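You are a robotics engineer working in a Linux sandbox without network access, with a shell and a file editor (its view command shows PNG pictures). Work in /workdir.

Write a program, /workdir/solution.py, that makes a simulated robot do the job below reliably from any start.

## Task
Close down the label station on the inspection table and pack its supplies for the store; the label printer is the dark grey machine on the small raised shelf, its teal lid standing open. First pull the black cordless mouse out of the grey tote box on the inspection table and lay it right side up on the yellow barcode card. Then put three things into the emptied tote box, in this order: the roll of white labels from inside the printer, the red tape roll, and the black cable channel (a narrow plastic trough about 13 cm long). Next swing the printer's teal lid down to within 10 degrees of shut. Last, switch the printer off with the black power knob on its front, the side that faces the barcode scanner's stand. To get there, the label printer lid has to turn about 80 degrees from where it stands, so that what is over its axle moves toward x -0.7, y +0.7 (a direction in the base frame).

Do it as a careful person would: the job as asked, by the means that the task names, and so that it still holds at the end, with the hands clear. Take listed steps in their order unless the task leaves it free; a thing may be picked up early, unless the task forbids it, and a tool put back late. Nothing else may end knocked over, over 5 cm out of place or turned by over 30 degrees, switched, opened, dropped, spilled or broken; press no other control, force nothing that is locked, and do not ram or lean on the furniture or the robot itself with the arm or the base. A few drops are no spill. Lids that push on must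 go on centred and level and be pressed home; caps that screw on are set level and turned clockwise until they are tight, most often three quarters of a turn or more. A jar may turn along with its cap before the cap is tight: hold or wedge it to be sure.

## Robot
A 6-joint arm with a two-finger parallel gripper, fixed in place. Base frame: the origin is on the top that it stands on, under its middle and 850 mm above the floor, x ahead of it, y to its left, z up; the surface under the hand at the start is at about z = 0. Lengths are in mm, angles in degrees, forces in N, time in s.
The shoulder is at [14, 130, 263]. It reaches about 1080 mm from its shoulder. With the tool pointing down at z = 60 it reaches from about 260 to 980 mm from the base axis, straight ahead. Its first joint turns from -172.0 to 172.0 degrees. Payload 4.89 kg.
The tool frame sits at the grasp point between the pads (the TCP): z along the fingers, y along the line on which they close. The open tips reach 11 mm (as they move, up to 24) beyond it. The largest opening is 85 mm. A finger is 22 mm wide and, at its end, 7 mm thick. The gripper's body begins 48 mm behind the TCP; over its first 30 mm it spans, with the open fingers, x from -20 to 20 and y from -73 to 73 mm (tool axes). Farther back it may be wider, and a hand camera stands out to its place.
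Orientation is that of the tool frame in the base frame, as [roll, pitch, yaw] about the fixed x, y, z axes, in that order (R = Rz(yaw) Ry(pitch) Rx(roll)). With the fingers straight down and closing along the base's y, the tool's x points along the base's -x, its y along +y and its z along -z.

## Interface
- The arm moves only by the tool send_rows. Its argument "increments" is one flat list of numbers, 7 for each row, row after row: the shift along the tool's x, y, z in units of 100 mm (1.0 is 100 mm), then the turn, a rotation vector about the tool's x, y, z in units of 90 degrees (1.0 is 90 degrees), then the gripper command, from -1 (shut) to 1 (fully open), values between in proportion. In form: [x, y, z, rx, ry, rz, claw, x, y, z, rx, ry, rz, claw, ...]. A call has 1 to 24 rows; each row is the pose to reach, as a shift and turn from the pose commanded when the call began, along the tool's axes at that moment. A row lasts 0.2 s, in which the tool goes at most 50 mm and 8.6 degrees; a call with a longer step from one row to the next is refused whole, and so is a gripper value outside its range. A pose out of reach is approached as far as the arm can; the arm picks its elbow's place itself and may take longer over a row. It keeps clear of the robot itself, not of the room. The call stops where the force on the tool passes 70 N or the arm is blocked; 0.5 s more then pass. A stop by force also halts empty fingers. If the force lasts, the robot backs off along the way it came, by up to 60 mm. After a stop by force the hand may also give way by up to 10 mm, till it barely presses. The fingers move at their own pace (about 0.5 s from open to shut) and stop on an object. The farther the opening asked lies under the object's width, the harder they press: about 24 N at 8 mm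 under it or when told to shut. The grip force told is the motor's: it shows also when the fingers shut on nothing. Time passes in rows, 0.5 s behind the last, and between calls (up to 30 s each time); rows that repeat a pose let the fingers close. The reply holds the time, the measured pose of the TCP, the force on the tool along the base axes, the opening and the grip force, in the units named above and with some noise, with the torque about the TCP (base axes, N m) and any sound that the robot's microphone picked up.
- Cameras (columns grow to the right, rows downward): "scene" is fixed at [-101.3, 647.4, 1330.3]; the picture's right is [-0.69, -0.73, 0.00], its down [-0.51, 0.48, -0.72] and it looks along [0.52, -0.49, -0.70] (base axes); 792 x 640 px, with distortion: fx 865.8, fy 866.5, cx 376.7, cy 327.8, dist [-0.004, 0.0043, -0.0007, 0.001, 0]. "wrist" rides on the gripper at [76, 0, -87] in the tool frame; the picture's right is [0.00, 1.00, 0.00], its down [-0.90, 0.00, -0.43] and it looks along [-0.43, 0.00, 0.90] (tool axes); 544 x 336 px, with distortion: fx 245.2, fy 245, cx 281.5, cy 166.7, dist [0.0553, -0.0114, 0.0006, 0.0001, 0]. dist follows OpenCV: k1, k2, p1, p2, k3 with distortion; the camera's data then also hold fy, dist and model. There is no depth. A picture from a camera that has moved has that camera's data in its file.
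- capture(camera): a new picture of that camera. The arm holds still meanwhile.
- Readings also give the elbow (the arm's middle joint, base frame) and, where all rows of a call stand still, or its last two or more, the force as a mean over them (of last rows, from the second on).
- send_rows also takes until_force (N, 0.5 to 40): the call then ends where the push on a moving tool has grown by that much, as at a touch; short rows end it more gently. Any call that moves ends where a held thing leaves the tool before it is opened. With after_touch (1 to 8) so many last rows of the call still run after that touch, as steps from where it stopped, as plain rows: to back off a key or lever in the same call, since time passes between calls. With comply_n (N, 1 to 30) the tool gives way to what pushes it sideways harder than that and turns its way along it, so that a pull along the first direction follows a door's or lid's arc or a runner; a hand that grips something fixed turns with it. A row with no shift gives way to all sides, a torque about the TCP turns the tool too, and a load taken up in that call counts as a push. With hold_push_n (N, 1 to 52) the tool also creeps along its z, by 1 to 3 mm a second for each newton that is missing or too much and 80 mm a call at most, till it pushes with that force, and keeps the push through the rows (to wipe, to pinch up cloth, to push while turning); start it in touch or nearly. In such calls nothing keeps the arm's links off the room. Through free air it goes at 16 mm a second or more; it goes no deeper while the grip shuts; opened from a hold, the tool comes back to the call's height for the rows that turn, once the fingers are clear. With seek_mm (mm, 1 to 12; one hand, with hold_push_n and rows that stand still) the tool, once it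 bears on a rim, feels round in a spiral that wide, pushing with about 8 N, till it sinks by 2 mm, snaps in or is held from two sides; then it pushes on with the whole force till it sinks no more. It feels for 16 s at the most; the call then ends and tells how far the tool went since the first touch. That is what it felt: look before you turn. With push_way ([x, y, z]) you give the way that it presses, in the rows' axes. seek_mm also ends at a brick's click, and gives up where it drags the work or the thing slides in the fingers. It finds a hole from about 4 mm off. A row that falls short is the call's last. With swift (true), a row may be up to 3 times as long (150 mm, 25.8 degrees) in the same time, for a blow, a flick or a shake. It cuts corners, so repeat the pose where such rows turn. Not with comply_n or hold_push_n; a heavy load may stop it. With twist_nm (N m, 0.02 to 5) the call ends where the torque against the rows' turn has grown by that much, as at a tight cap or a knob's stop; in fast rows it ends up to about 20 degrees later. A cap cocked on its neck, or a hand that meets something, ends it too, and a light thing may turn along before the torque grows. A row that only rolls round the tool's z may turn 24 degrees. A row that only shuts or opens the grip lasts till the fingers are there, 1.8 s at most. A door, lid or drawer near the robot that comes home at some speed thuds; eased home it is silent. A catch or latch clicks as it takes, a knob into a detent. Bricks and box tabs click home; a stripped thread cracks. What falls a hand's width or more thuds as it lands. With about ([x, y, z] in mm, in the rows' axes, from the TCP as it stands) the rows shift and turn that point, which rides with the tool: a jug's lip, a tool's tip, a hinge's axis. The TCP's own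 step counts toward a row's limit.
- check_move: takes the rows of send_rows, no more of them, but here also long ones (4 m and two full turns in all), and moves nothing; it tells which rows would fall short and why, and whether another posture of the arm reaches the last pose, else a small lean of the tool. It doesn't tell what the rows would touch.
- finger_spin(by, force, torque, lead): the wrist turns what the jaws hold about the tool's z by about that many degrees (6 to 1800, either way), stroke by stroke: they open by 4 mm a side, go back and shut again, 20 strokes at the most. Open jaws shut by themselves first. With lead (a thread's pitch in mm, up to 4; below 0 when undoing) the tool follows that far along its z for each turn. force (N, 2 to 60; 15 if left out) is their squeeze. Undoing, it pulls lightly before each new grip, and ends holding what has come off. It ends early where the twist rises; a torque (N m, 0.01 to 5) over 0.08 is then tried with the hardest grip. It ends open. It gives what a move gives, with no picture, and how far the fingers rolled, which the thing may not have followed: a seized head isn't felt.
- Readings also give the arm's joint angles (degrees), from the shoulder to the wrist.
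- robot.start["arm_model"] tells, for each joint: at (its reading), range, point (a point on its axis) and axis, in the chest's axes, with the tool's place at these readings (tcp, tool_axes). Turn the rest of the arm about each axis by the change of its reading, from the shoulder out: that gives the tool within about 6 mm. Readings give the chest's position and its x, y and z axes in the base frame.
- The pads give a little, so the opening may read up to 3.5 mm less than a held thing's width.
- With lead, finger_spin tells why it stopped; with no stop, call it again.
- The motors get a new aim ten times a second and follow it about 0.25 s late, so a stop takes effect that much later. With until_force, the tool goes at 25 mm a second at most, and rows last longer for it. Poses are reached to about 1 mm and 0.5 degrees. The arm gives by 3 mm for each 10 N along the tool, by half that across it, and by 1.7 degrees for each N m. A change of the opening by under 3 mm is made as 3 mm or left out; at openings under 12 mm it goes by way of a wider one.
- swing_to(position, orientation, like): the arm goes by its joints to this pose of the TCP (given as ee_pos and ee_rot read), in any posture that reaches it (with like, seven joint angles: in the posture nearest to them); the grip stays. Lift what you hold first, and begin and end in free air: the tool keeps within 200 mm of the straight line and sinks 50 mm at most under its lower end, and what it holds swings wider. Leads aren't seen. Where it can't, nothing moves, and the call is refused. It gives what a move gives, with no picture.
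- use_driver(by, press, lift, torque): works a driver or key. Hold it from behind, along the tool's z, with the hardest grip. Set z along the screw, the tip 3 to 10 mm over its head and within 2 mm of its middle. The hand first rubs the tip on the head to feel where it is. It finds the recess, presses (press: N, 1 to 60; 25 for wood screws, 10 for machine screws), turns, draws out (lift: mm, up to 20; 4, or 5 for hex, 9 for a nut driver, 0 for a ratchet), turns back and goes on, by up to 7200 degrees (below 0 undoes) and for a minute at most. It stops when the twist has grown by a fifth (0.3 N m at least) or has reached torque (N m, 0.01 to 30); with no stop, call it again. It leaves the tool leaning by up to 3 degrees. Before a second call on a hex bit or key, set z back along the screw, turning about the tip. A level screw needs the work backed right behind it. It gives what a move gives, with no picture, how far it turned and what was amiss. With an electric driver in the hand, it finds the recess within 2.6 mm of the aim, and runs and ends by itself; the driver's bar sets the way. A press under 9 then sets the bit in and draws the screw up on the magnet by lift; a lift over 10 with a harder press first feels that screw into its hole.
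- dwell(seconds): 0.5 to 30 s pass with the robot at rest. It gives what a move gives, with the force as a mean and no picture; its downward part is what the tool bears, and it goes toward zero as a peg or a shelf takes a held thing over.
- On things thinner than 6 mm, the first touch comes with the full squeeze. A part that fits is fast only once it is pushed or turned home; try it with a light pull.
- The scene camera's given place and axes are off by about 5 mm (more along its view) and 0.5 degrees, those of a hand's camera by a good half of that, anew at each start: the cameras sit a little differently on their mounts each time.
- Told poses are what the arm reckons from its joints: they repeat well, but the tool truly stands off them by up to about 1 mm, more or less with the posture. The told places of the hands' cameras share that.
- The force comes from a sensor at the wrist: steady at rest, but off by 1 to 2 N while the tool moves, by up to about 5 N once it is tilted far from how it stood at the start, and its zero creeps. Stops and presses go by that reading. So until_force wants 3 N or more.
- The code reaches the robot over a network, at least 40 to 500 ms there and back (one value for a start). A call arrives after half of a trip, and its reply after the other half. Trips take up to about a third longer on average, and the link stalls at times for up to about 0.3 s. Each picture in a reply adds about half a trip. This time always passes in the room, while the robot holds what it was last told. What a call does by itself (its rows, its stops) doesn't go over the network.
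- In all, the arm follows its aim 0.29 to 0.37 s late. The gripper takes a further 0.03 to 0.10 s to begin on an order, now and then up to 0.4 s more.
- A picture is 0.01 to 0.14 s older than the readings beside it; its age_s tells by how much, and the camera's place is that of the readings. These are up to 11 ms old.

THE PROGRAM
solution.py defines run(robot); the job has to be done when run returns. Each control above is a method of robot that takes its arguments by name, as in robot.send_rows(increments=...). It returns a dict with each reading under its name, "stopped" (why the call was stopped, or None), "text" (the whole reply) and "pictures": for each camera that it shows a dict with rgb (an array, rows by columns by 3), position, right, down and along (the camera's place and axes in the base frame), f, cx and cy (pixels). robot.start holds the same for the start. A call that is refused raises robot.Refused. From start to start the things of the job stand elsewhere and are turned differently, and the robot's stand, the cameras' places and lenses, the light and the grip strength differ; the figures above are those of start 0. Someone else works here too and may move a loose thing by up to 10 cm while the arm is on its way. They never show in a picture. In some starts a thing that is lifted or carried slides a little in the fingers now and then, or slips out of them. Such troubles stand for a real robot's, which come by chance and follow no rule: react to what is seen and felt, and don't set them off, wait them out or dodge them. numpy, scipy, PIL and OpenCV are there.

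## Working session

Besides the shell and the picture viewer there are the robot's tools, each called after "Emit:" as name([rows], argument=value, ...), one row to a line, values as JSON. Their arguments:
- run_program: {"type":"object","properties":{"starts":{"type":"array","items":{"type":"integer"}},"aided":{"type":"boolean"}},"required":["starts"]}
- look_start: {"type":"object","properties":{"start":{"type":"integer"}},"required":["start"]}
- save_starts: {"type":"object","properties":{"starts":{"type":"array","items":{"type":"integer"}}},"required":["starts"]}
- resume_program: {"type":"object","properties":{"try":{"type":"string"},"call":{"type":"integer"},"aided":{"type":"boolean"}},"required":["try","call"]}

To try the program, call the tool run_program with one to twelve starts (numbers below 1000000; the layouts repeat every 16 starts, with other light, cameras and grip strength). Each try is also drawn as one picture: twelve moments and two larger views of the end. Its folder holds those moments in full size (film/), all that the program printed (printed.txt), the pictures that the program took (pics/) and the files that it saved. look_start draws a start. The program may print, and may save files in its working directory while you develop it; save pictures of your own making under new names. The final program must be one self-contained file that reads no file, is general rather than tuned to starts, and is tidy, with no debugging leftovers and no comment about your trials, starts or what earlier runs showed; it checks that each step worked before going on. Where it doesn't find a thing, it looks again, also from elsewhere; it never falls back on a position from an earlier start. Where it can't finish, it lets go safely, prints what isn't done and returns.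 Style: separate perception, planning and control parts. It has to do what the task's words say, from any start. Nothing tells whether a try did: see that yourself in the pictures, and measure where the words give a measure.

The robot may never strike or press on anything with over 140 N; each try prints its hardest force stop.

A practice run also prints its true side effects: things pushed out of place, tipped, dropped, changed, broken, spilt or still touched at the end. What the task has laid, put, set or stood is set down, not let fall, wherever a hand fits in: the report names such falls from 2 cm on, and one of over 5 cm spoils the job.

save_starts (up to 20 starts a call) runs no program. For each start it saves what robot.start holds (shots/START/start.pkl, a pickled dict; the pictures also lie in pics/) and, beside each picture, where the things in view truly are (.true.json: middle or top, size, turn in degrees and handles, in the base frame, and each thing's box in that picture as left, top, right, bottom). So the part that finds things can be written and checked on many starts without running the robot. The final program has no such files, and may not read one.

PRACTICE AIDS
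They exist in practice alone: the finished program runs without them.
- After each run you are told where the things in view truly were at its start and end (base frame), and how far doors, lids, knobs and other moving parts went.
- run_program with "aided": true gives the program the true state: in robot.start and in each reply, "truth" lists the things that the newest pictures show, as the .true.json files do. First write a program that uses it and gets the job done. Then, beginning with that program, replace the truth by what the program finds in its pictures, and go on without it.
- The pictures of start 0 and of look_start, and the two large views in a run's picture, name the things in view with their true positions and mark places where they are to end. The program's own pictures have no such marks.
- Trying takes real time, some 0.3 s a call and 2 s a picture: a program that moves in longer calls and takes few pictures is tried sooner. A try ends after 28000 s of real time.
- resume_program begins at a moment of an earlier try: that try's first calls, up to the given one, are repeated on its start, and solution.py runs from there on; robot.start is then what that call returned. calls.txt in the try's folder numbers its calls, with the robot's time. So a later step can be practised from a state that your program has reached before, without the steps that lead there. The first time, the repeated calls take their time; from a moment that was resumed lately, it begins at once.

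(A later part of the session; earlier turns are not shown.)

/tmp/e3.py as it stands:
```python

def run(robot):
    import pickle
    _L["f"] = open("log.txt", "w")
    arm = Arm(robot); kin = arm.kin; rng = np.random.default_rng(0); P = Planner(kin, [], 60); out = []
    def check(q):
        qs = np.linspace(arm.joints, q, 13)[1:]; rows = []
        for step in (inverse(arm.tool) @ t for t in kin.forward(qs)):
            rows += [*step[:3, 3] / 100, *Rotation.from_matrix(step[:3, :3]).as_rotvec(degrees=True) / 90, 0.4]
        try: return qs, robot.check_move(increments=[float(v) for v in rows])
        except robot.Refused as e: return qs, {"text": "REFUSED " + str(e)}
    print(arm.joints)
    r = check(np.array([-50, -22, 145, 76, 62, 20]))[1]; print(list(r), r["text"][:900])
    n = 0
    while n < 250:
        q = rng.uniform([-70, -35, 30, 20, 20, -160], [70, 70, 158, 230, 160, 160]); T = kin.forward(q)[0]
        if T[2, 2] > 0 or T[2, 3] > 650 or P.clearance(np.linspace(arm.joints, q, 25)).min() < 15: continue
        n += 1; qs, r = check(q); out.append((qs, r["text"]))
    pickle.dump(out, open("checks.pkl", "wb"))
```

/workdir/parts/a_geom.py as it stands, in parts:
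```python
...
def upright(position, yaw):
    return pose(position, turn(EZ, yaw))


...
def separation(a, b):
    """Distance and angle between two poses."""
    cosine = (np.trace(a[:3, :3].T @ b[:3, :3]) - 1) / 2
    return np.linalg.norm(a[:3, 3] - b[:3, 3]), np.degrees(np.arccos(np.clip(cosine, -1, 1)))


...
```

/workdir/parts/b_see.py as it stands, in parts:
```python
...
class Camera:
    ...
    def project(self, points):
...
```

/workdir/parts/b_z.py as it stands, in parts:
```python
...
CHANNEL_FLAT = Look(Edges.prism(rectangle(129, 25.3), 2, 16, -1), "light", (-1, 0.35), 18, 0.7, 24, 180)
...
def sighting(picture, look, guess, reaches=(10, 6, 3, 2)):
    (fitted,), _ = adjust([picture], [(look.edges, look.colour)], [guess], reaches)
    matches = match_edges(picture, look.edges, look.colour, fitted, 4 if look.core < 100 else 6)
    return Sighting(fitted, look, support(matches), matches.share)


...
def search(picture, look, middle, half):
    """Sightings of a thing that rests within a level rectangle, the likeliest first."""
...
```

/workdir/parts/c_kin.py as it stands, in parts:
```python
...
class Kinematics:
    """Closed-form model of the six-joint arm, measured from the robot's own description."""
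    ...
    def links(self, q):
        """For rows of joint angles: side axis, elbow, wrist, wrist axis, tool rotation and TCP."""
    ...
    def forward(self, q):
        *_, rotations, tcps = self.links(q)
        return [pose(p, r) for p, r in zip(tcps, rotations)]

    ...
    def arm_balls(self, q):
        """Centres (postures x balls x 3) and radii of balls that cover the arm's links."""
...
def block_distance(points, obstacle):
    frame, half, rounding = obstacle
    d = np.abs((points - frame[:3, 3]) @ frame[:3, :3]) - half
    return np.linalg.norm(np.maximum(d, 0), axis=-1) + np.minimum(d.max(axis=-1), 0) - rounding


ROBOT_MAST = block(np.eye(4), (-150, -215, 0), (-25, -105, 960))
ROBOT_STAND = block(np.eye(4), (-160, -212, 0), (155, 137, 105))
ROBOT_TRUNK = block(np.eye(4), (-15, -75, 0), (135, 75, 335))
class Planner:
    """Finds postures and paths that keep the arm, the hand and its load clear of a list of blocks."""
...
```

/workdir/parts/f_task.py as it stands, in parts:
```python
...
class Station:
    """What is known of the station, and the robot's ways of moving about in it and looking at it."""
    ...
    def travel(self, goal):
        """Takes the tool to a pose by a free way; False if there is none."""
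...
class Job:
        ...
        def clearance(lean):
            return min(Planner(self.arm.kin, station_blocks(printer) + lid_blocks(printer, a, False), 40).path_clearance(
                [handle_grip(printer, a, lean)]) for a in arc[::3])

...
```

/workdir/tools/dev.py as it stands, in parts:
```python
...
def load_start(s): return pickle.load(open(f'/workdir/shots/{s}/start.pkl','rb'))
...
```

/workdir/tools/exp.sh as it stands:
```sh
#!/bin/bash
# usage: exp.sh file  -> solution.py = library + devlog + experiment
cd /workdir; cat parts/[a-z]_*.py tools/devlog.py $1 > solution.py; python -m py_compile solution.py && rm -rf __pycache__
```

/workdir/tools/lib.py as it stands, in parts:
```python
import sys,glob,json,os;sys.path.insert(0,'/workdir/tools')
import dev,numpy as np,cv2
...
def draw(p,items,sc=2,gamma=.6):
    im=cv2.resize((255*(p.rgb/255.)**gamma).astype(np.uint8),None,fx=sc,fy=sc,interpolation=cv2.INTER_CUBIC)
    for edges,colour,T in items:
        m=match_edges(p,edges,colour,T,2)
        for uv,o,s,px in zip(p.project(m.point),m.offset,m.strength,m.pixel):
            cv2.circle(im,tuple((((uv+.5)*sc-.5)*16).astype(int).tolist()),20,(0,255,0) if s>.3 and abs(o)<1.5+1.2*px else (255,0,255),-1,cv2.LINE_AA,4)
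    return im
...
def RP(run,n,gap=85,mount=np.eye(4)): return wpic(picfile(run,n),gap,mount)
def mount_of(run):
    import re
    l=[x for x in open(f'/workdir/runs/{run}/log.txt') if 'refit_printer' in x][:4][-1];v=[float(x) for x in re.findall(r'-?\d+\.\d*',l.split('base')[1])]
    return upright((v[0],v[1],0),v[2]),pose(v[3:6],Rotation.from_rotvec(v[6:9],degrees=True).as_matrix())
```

```bash
cd /workdir; python - <<'E'
import sys,pickle,re;sys.path.insert(0,'/workdir/tools')
from lib import *
kin=Kinematics(dev.load_start(1));out=pickle.load(open('runs/010_start33/checks.pkl','rb'))
from collections import Counter
print(Counter(re.sub(r'[-\d.]+','#',t)[:60] for _,t in out).most_common(12))
for qs,t in out:
    m=re.search(r'\(row (\d+): ([^;]*); short by ([\d.]+) mm and ([\d.]+)',t)
    if m: k=int(m[1])-1;T=kin.forward(qs[k])[0];print(k,qs[k].round(),T[:3,3].round(),m[2][:40],m[3],m[4],round(Planner(kin,[],60).clearance(qs[k])[0]))
E
```

```text
[('every row is in reach', 147), ('would fall short: row #, #, # (row #: joint # at its end (# ', 18), ('would fall short: row # (row #: the arm would meet the robot', 17), ('would fall short: row #, #, #, # (row #: joint # at its end ', 17), ('would fall short: row #, # (row #: joint # at its end (# is ', 13), ('would fall short: row #, #, #, #, # (row #: joint # at its e', 13), ('would fall short: row # (row #: joint # at its end (# is at ', 11), ('would fall short: row #, #, #, # (row #: the arm would meet ', 4), ('would fall short: row #, #, # (row #: the arm would meet the', 2), ("would fall short: row # (row #: the arm can't take that pose", 2), ('would fall short: row #, #, #, #, # (row #: the arm would me', 2), ('would fall short: row #, # (row #: the arm would meet the ro', 2)]
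10 [ -4.  39. 122. 214.  44.  60.] [671. 263. 201.] joint 6 at its end (1 is at the shoulder 21.0 113.0 94
11 [  52.   15.  147.  181.  148. -119.] [342. 248. 216.] the arm would meet the robot's body 8.0 2.0 65
10 [ 29.  -1. 122. 123.  95.  78.] [388. 312. 250.] joint 6 at its end (1 is at the shoulder 10.0 126.0 64
8 [ 46.  42.  69. 174. 135.  93.] [679. 582. 451.] joint 6 at its end (1 is at the shoulder 17.0 88.0 86
11 [ 58.  15. 141. 167.  61.  86.] [ 67. 484. 130.] joint 4 at its end (1 is at the shoulder 6.0 115.0 42
11 [-46.  27. 153. 170. 157.  24.] [ 191. -263.  144.] the arm would meet the robot's body 64.0 329.0 36
10 [-11.  24. 100. 103. 111.  44.] [566. -53. 184.] joint 6 at its end (1 is at the shoulder 34.0 170.0 91
8 [ 31.  16. 136. 166.  75.  82.] [354. 407. 131.] joint 6 at its end (1 is at the shoulder 8.0 99.0 42
11 [-58.  -1. 149. 119. 145. -13.] [ 122. -225.  188.] the arm would meet the robot's body 62.0 328.0 45
8 [-4. 49. 58. 93. 74. 33.] [807. 152. 179.] joint 6 at its end (1 is at the shoulder 39.0 130.0 96
8 [-19.  23.  82. 124.  67.  41.] [810. -22. 373.] joint 6 at its end (1 is at the shoulder 48.0 135.0 187
9 [ 71.  52.  78. 192.  50.  95.] [ 64. 894. 272.] joint 6 at its end (1 is at the shoulder 6.0 88.0 146
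9 [-24.  39.  49. 148.  61.  56.] [ 979. -135.  585.] joint 6 at its end (1 is at the shoulder 58.0 134.0 200
8 [ 18.  18.  84. 136.  53.  52.] [648. 482. 479.] joint 6 at its end (1 is at the shoulder 24.0 112.0 192
10 [ 10.  50.  60. 126. 104.  72.] [890. 226. 201.] joint 6 at its end (1 is at the shoulder 33.0 125.0 115
8 [-23.  -6. 133. 196.  89.  53.] [603. -79. 458.] joint 6 at its end (1 is at the shoulder 42.0 159.0 72
9 [-26.  -3. 120. 173. 118.  57.] [ 572. -230.  472.] joint 6 at its end (1 is at the shoulder 51.0 173.0 74
10 [-47. -21. 139. 103. 102.  -6.] [ 277. -114.  224.] the arm would meet the robot's body 40.0 293.0 91
11 [ 34.  21. 135. 139.  37.  45.] [180. 475. 134.] joint 4 at its end (1 is at the shoulder 5.0 139.0 45
9 [-11.  41.  76.  62. 119.  65.] [563. -80. 203.] joint 6 at its end (1 is at the shoulder 40.0 165.0 92
10 [ 25.   2. 104.  39. 102.  97.] [214. 165. 397.] the arm would meet the robot's body 44.0 260.0 82
10 [-48.  57.  56.  53. 154.  42.] [ 450. -558.  207.] joint 6 at its end (1 is at the shoulder 82.0 199.0 50
9 [ 56.  17. 126.  96.  64.  78.] [  9. 354. 133.] the arm would meet the robot's body 15.0 165.0 35
10 [-14.  48.  92. 217.  70.  68.] [900.  19. 300.] joint 6 at its end (1 is at the shoulder 39.0 127.0 124
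7 [ 7. 32. 66. 96. 82. 49.] [744. 247. 329.] joint 6 at its end (1 is at the shoulder 36.0 129.0 175
9 [-31.  43.  84. 170. 154.  39.] [ 657. -458.  328.] joint 6 at its end (1 is at the shoulder 81.0 186.0 56
8 [-29. -15. 136. 172. 152.  39.] [ 355. -253.  477.] the arm would meet the robot's body 76.0 285.0 60
9 [ 19.   4. 112.  52.  58.  -4.] [205. 326. 336.] the arm would meet the robot's body 35.0 247.0 98
11 [ 16.  63.  38. 135.  51.  65.] [892. 542. 276.] joint 6 at its end (1 is at the shoulder 22.0 100.0 177
9 [ -9.   4. 121. 105. 101.  26.] [428.  31. 201.] the arm would meet the robot's body 36.0 252.0 94
7 [ 41.  15. 100. 127.  62.  73.] [354. 591. 318.] joint 6 at its end (1 is at the shoulder 8.0 95.0 168
8 [ 47.  17. 120. 175.  70.  80.] [317. 594. 262.] joint 6 at its end (1 is at the shoulder 6.0 97.0 161
9 [-1. 17. 72. 80. 84. 32.] [637. 146. 425.] joint 6 at its end (1 is at the shoulder 30.0 147.0 165
8 [-29.  33. 132. 216.  52.  53.] [676. -17. 195.] joint 6 at its end (1 is at the shoulder 38.0 134.0 93
7 [ -9.  12. 126. 208. 137.  71.] [ 587. -130.  429.] joint 6 at its end (1 is at the shoulder 48.0 146.0 76
8 [ -2.  38.  74. 123. 118.  77.] [828. -12. 260.] joint 6 at its end (1 is at the shoulder 47.0 135.0 129
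8 [-27.  27.  57.  72.  51.  -5.] [760. -41. 484.] joint 6 at its end (1 is at the shoulder 53.0 146.0 187
7 [  3.  -6. 118.  95.  78.  59.] [397. 201. 283.] the arm would meet the robot's body 22.0 191.0 53
7 [ -9.  -6. 142. 188. 100.  71.] [547.  16. 338.] joint 6 at its end (1 is at the shoulder 33.0 139.0 61
9 [ -7.  24.  69. 129.  68.  44.] [858. 132. 518.] joint 6 at its end (1 is at the shoulder 42.0 134.0 204
11 [ -5.   3.  97.  26. 153. -92.] [ 382. -107.  492.] the arm would meet the robot's body 51.0 11.0 22
11 [ -58.   29.  116.   87.  148. -111.] [ 198. -359.  164.] the arm would meet the robot's body 12.0 2.0 51
8 [-14.   1. 133.  83.  88.  14.] [258. 100. 185.] the arm would meet the robot's body 29.0 256.0 80
8 [ -3.  39.  86. 118. 142.  78.] [724. -94. 205.] the arm would meet the robot's body 108.0 332.0 84
11 [-69.  45. 110. 219. 150. -25.] [ 206. -604.  245.] the arm can't take that pose from this p 93.0 233.0 17
8 [-26.  34.  82. 171.  78.  60.] [ 897. -198.  382.] joint 6 at its end (1 is at the shoulder 63.0 136.0 191
9 [-17. -18. 130.  89.  59.   4.] [365. 175. 286.] the arm would meet the robot's body 17.0 220.0 85
9 [-24.  -6. 137.  88. 136.  50.] [ 237. -122.  239.] the arm would meet the robot's body 56.0 305.0 73
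9 [-19.  35.  66.  77. 113.  28.] [ 663. -170.  289.] joint 6 at its end (1 is at the shoulder 53.0 173.0 115
9 [-35.  58.  57. 180. 122.  54.] [ 831. -540.  326.] joint 6 at its end (1 is at the shoulder 88.0 163.0 118
9 [ 59.   2. 107.  72.  45.  76.] [-15. 465. 363.] joint 6 at its end (1 is at the shoulder 8.0 67.0 78
11 [-55.  24.  53.  82. 140.   0.] [ 403. -576.  588.] joint 6 at its end (1 is at the shoulder 83.0 210.0 48
10 [-20. -22. 119. 123. 112.  41.] [467. -99. 452.] joint 6 at its end (1 is at the shoulder 36.0 194.0 89
8 [ 29.   7. 141. 150.  58.  68.] [252. 407. 152.] the arm would meet the robot's body 3.0 154.0 65
9 [-31.  15.  97. 126.  82.  35.] [ 687. -177.  316.] joint 6 at its end (1 is at the shoulder 49.0 155.0 127
7 [ -9. -18. 119. 106.  92.  60.] [449.  70. 361.] joint 6 at its end (1 is at the shoulder 27.0 152.0 67
9 [ 52.  33.  75. 141.  41.  77.] [293. 806. 417.] joint 6 at its end (1 is at the shoulder 8.0 83.0 166
8 [ -9.   9. 109. 181.  70.  66.] [748. 111. 479.] joint 6 at its end (1 is at the shoulder 35.0 122.0 119
9 [ 69.  33. 124. 220.  61.  92.] [ 40. 666. 245.] joint 6 at its end (1 is at the shoulder 5.0 95.0 130
11 [-15.   2. 150. 200. 142.  56.] [ 406. -153.  312.] joint 4 at its end (1 is at the shoulder 52.0 305.0 61
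7 [  6.  33.  89. 137.  75.  52.] [756. 275. 214.] joint 6 at its end (1 is at the shoulder 36.0 124.0 124
7 [-13.  -1.  98. 131. 130.  55.] [ 610. -148.  541.] joint 6 at its end (1 is at the shoulder 60.0 169.0 74
10 [-40.  38.  74. 182. 117.  35.] [ 731. -536.  472.] joint 6 at its end (1 is at the shoulder 86.0 185.0 126
7 [  52.    4.  131.  164.  147. -106.] [397. 314. 343.] the arm would meet the robot's body 8.0 2.0 77
7 [ -6.  -5. 143. 205. 116.  57.] [526. -23. 400.] joint 6 at its end (1 is at the shoulder 39.0 161.0 62
11 [ -5.  62.  59.  37. 153.  44.] [ 662. -131.  144.] the arm would meet the robot's body 54.0 7.0 28
10 [ 57.  38.  80. 142. 109.  99.] [451. 694. 251.] joint 6 at its end (1 is at the shoulder 10.0 96.0 132
11 [-26.  -8.  81.  70.  67.  18.] [522.  28. 572.] joint 6 at its end (1 is at the shoulder 26.0 157.0 76
9 [ 34.  -8. 112. 141. 101.  92.] [465. 375. 451.] joint 6 at its end (1 is at the shoulder 10.0 101.0 21
8 [ 62.  21. 123.  94.  57.  86.] [-36. 386. 134.] the arm would meet the robot's body 14.0 143.0 35
10 [ 54.   5. 122.  67.  47.  32.] [-38. 378. 277.] joint 4 at its end (1 is at the shoulder 14.0 138.0 104
8 [ 13.  17. 115. 108. 100.  60.] [440. 180. 146.] the arm would meet the robot's body 27.0 205.0 54
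8 [ 17. -10.  98.  67. 124.  95.] [385.  97. 472.] joint 6 at its end (1 is at the shoulder 35.0 173.0 26
10 [ 42.   2. 109. 187. 149.  51.] [499. 303. 610.] the arm would meet the robot's body 19.0 7.0 59
8 [ 13. -10. 108.  97. 114.  93.] [450. 127. 403.] joint 6 at its end (1 is at the shoulder 24.0 139.0 30
8 [   8.   17.  128.  138.  147. -107.] [499. -11. 207.] the arm would meet the robot's body 42.0 7.0 76
9 [-19.  32.  97. 198. 123.  55.] [ 776. -243.  389.] joint 6 at its end (1 is at the shoulder 58.0 155.0 112
9 [ -8. -15.  88.  56.  67.  16.] [384. 182. 541.] joint 6 at its end (1 is at the shoulder 25.0 158.0 63
8 [-15.  38.  72. 136.  62.  44.] [909.  25. 319.] joint 6 at its end (1 is at the shoulder 51.0 130.0 202
9 [-32.  36.  96. 158. 140.  41.] [ 626. -418.  254.] joint 6 at its end (1 is at the shoulder 75.0 185.0 85
7 [ -13.   35.   85.  168.  147. -110.] [ 777. -230.  403.] the arm would meet the robot's body 27.0 2.0 74
6 [ 11.   3.  92. 107.  93.  55.] [589. 227. 430.] joint 6 at its end (1 is at the shoulder 33.0 137.0 93
10 [-51.  40.  80. 195.  82.  46.] [ 732. -574.  424.] joint 6 at its end (1 is at the shoulder 89.0 183.0 183
10 [ 51.   5.  98. 143. 104.  83.] [410. 546. 478.] joint 6 at its end (1 is at the shoulder 8.0 108.0 104
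11 [-49.  40. 101. 224.  22.  69.] [ 738. -233.  370.] joint 6 at its end (1 is at the shoulder 49.0 150.0 155
8 [-27.   9. 111. 201. 138.  49.] [ 558. -301.  565.] joint 6 at its end (1 is at the shoulder 66.0 184.0 77
7 [ 41.  35.  73. 125.  60.  61.] [475. 699. 324.] joint 6 at its end (1 is at the shoulder 14.0 104.0 182
10 [-47. -16. 121.  39. 105. -52.] [172. -16. 382.] the arm can't take that pose from this p 47.0 267.0 24
11 [-63.  11. 132. 115.  25. -43.] [ 538. -158.  233.] joint 6 at its end (1 is at the shoulder 50.0 184.0 67
11 [-66.  -7. 140. 168.  57.  16.] [ 478. -285.  306.] joint 6 at its end (1 is at the shoulder 47.0 202.0 82
8 [ 10.  30.  98. 201. 146.  63.] [741.  48. 441.] joint 6 at its end (1 is at the shoulder 37.0 126.0 64
7 [12.  9. 98. 82. 81. 65.] [443. 258. 307.] joint 6 at its end (1 is at the shoulder 18.0 123.0 128
6 [ 63.  31.  88.  94. 148.  55.] [394. 505. 286.] the arm would meet the robot's body 26.0 13.0 63
10 [-26.  -8. 129. 189.  86.  61.] [ 611. -101.  483.] joint 6 at its end (1 is at the shoulder 36.0 153.0 76
10 [-30.  13.  87. 130. 149.  33.] [ 570. -380.  551.] the arm would meet the robot's body 26.0 4.0 74
9 [  2.  14. 122. 122.  86.  58.] [466. 165. 137.] the arm would meet the robot's body 22.0 192.0 52
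8 [ 38.   9. 136.  98.  76.  65.] [ 87. 267. 128.] the arm would meet the robot's body 23.0 210.0 32
7 [ 1. -5. 96. 96. 76. 38.] [532. 201. 454.] joint 6 at its end (1 is at the shoulder 27.0 141.0 56
9 [ 27.  48.  53. 147.  46.  72.] [721. 676. 429.] joint 6 at its end (1 is at the shoulder 19.0 96.0 194
7 [-19.  -7. 119. 121.  76.  26.] [547.  31. 325.] joint 6 at its end (1 is at the shoulder 35.0 160.0 70
10 [-15.  33.  53. 130. 119.  56.] [ 876. -207.  567.] joint 6 at its end (1 is at the shoulder 55.0 152.0 125
9 [-34.  39.  94. 190.  41.  52.] [ 850. -150.  318.] joint 6 at its end (1 is at the shoulder 54.0 135.0 199
7 [ -9.   2. 111. 152.  71.  41.] [682. 122. 412.] joint 6 at its end (1 is at the shoulder 40.0 142.0 85
```

```bash
cd /workdir; python - <<'E'
s=open('/tmp/e3.py').read()
s=s.replace('''    print(arm.joints)
    r = check(np.array([-50, -22, 145, 76, 62, 20]))[1]; print(list(r), r["text"][:900])
''','''    st = Station(robot); st.printer = upright((560, 615, 0), 0)
    st.travel(kin.forward(np.array([0, 5, 105, 110, 90, 0]))[0]); arm.reading = st.arm.reading
''').replace("[-70, -35, 30, 20, 20, -160], [70, 70, 158, 230, 160, 160]","[-85, -40, 90, 10, 20, -150], [85, 45, 160, 220, 143, 150]").replace("n < 250","n < 500").replace("if T[2, 2] > 0 or","if max(separation(t, arm.tool)[1] for t in kin.forward(np.linspace(arm.joints, q, 25))) > 160 or T[2, 2] > 0 or").replace("< 15:","< 5:")
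open('/tmp/e3.py','w').write(s)
E
tools/exp.sh /tmp/e3.py
```

```text
(no output)
```

Emit:
resume_program(try="007_start33", call=3)

```text
start 33: the program ran to its end; ended at 66 s after 502 calls; force stops 0; side effects: none; picture: runs/011_start33/film.png
truly, at the start (base frame, mm): cordless mouse middle [300.0, 330.0, 21.0], turned 180.0 degrees; route card middle [404.0, 6.0, 0.0], turned -108.0 degrees; label roll middle [560.0, 615.0, 324.0], turned -90.0 degrees; order 4107 tote box top [300.0, 330.0, 4.0], turned 180.0 degrees; tape roll middle [596.0, 212.0, 10.0], turned -55.0 degrees; cable channel middle [674.0, 374.0, 12.0], turned 119.0 degrees; label printer lid middle [597.0, 615.0, 493.0], turned to 85.0 degrees (shut 0.0, open 85.0); label printer power switch middle [398.0, 545.0, 240.0], turned to 90.0 degrees (shut 0.0, open 90.0)
truly, at the end (base frame, mm): cordless mouse middle [300.0, 330.0, 21.0], turned 180.0 degrees; route card middle [404.0, 6.0, 0.0], turned -108.0 degrees; label roll middle [560.0, 615.0, 324.0], turned -90.0 degrees; order 4107 tote box top [300.0, 330.0, 4.0], turned 180.0 degrees; tape roll middle [596.0, 212.0, 10.0], turned -55.0 degrees; cable channel middle [674.0, 374.0, 12.0], turned 119.0 degrees; label printer lid middle [597.0, 615.0, 493.0], turned to 85.0 degrees (shut 0.0, open 85.0); label printer power switch middle [398.0, 545.0, 240.0], turned to 90.0 degrees (shut 0.0, open 90.0); harness branch middle [641.0, 28.0, 9.0]; grey holder clamp middle [326.0, 152.0, 41.0], turned to 0.0 degrees (shut 0.0, open 90.0); connector housing middle [750.0, 30.0, 11.0], turned -178.0 degrees; harness connector middle [800.0, 170.0, 17.0], turned 45.0 degrees; harness breakout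 middle [470.0, -100.0, 14.0], turned -145.0 degrees; blue holder clamp middle [646.0, -168.0, 41.0], turned to 0.0 degrees (shut 0.0, open 90.0); label printer print button middle [403.0, 525.0, 315.0], slid to -0.0 (shut 0.0, open 5.0); tote box middle [300.0, 330.0, 50.0], turned 180.0 degrees
truly, parts that move: label printer lid turns from 0 (shut) to 85 (open) degrees: 85 at the start, 85 to 85 on the way, 85 at the end; label printer power switch turns from 0 (shut) to 90 (open) degrees: 90 at the start, 90 to 90 on the way, 90 at the end; label printer print button slides from 0 (shut) to 5 (open) mm: -0 at the start, -0 to -0 on the way, -0 at the end; grey holder clamp turns from 0 (shut) to 90 (open) degrees: 0 at the start, 0 to 0 on the way, 0 at the end; blue holder clamp turns from 0 (shut) to 90 (open) degrees: 0 at the start, 0 to 0 on the way, 0 at the end
```

```bash
cd /workdir; python - <<'E'
import sys,pickle,re;sys.path.insert(0,'/workdir/tools')
from lib import *
kin=Kinematics(dev.load_start(1));out=pickle.load(open('runs/011_start33/checks.pkl','rb'))
good=[];bad=[]
for qs,t in out:
    m=re.search(r'\(row (\d+): ([^;]*); short by ([\d.]+) mm and ([\d.]+)',t)
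    if m: k=int(m[1])-1;bad.append(qs[k]);good+=list(qs[:k])
    else: good+=list(qs)
good,bad=np.array(good),np.array(bad);print(len(good),len(bad))
def feats(q):
    side,elbow,wrist,axis,R,tcp=kin.links(q);P=Planner(kin,[],60);a,r=kin.arm_balls(q)
    C=np.concatenate([a,tcp[:,None]+P.hand[:,:3]@R.transpose(0,2,1)],axis=1);rr=np.r_[r,P.hand[:,3]]
    f={}
    for n,l,s in (('up-wr',slice(0,7),slice(19,33)),('up-hand',slice(0,7),slice(33,None)),('fo-hand',slice(11,19),slice(33,None)),('fo-w3',slice(11,19),slice(28,33))):
        f[n]=(np.linalg.norm(C[:,l,None]-C[:,None,s],axis=3)-rr[l,None]-rr[s]).min(axis=(1,2))
    for n,b,s in (('mast',ROBOT_MAST,0),('stand',ROBOT_STAND,7),('trunk',ROBOT_TRUNK,17)): f[n]=(block_distance(C[:,s:],b)-rr[s:]).min(axis=1)
    f['rad']=(np.linalg.norm(C[:,19:,:2]-kin.origin[:2],axis=2)-rr[19:]).min(axis=1);f['q3']=160-q[:,2];f['q5']=160-q[:,4]
    return f
G,B=feats(good),feats(bad);print(list(G));print('good min',[round(v.min()) for v in G.values()]);print('good p.3',[round(np.percentile(v,.3)) for v in G.values()])
for i in np.argsort(B['up-hand'])[::max(1,len(bad)//45)]: print(bad[i].round().astype(int),[round(v[i]) for v in B.values()])
E
```

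```text
5983 12
['up-wr', 'up-hand', 'fo-hand', 'fo-w3', 'mast', 'stand', 'trunk', 'rad', 'q3', 'q5']
good min [26, 7, 11, 36, 10, 22, 9, 18, 1, 17]
good p.3 [59, 47, 40, 46, 19, 64, 30, 73, 7, 22]
[-61 -12 129  42  89 -57] [144, 0, 84, 90, 87, 194, 41, 117, 31, 71]
[-71 -31 150  85  90   1] [91, 18, 121, 99, 61, 61, 18, 80, 10, 70]
[-44  -4 132  58  96 -64] [156, 18, 89, 94, 83, 128, 41, 116, 28, 64]
[-75 -34 147  76  64 -33] [112, 24, 142, 94, 53, 148, 70, 80, 13, 96]
[ 30  -4 149  56  52 110] [70, 25, 145, 89, 47, 117, 52, 153, 11, 108]
[-47 -25 143  78  83 -96] [132, 46, 125, 99, 95, 120, 60, 125, 17, 77]
[-72  13 153  87  63 -71] [75, 63, 146, 93, 58, 77, 42, 117, 7, 97]
[ -76  -25  143   82   89 -122] [128, 68, 121, 99, 62, 106, 39, 121, 17, 71]
[-33  -8 139  77  85  45] [152, 69, 123, 99, 84, 109, 54, 141, 21, 75]
[ -67   -5  147   91   77 -107] [102, 71, 135, 97, 81, 68, 54, 157, 13, 83]
[-20 -25 151 100  82  96] [81, 82, 133, 98, 90, 65, 52, 95, 9, 78]
[-83  -4 152  98  81  43] [73, 82, 133, 98, 43, 48, 37, 126, 8, 79]
```

```bash
cd /workdir; grep "sightings cable" runs/007_start33/log.txt | head -4 | cut -c1-170; python - <<'E'
import sys;sys.path.insert(0,'/workdir/tools')
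from lib import *
ims=[]
for run,n,(u,v,a) in (('007_start33',91,(-244.4,-854.4,43)),('007_start33',14,(-247,-855,45)),('007_start32',13,(-58.1,-687.7,43)),('007_start33',101,(113.9,-240.4,119))):
    S,M=mount_of(run);p=RP(run,n,50,M);T=S@upright((u,v,0),a);s=sighting(p,CHANNEL_FLAT,T);print(s.quality)
    im=draw(p,[(CHANNEL_FLAT.edges,'light',s.pose)],3);c=(p.project(T[:3,3])*3).astype(int);im=cv2.copyMakeBorder(im,300,300,300,300,0);ims.append(im[c[1]+50:c[1]+550,c[0]:c[0]+600])
cv2.imwrite('view/a.png',np.vstack([np.hstack(ims[:2]),np.hstack(ims[2:])])[...,::-1])
E
```

```text
[0] sightings cable channel (111.6,-237.3,0.0|119,t0)0.96/0.9 (-282.8,-914.9,0.0|82,t0)0.80/0.9 (-129.3,-736.2,0.0|35,t0)0.80/1.0 0.6s
[12] sightings cable channel (-126.7,-744.8,0.0|41,t0)0.89/0.5 (-104.7,-725.8,0.0|41,t0)0.73/0.6 (-88.6,-711.6,0.0|41,t0)0.74/0.6 0.3s
[14] sightings cable channel (-263.4,-867.8,0.0|50,t0)0.77/0.9 (-51.7,-688.8,0.0|35,t0)0.74/1.0 (38.6,-619.9,0.0|29,t0)0.66/0.7 0.1s
[91] sightings cable channel (-244.4,-854.4,0.0|43,t0)0.62/1.0 (-118.6,-746.0,0.0|45,t0)0.55/0.7 (-180.8,-795.6,0.0|48,t0)0.42/1.0 0.1s
0.45888440690648097
0.7368946550069032
0.8367028843272817
0.9676573426573427
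```

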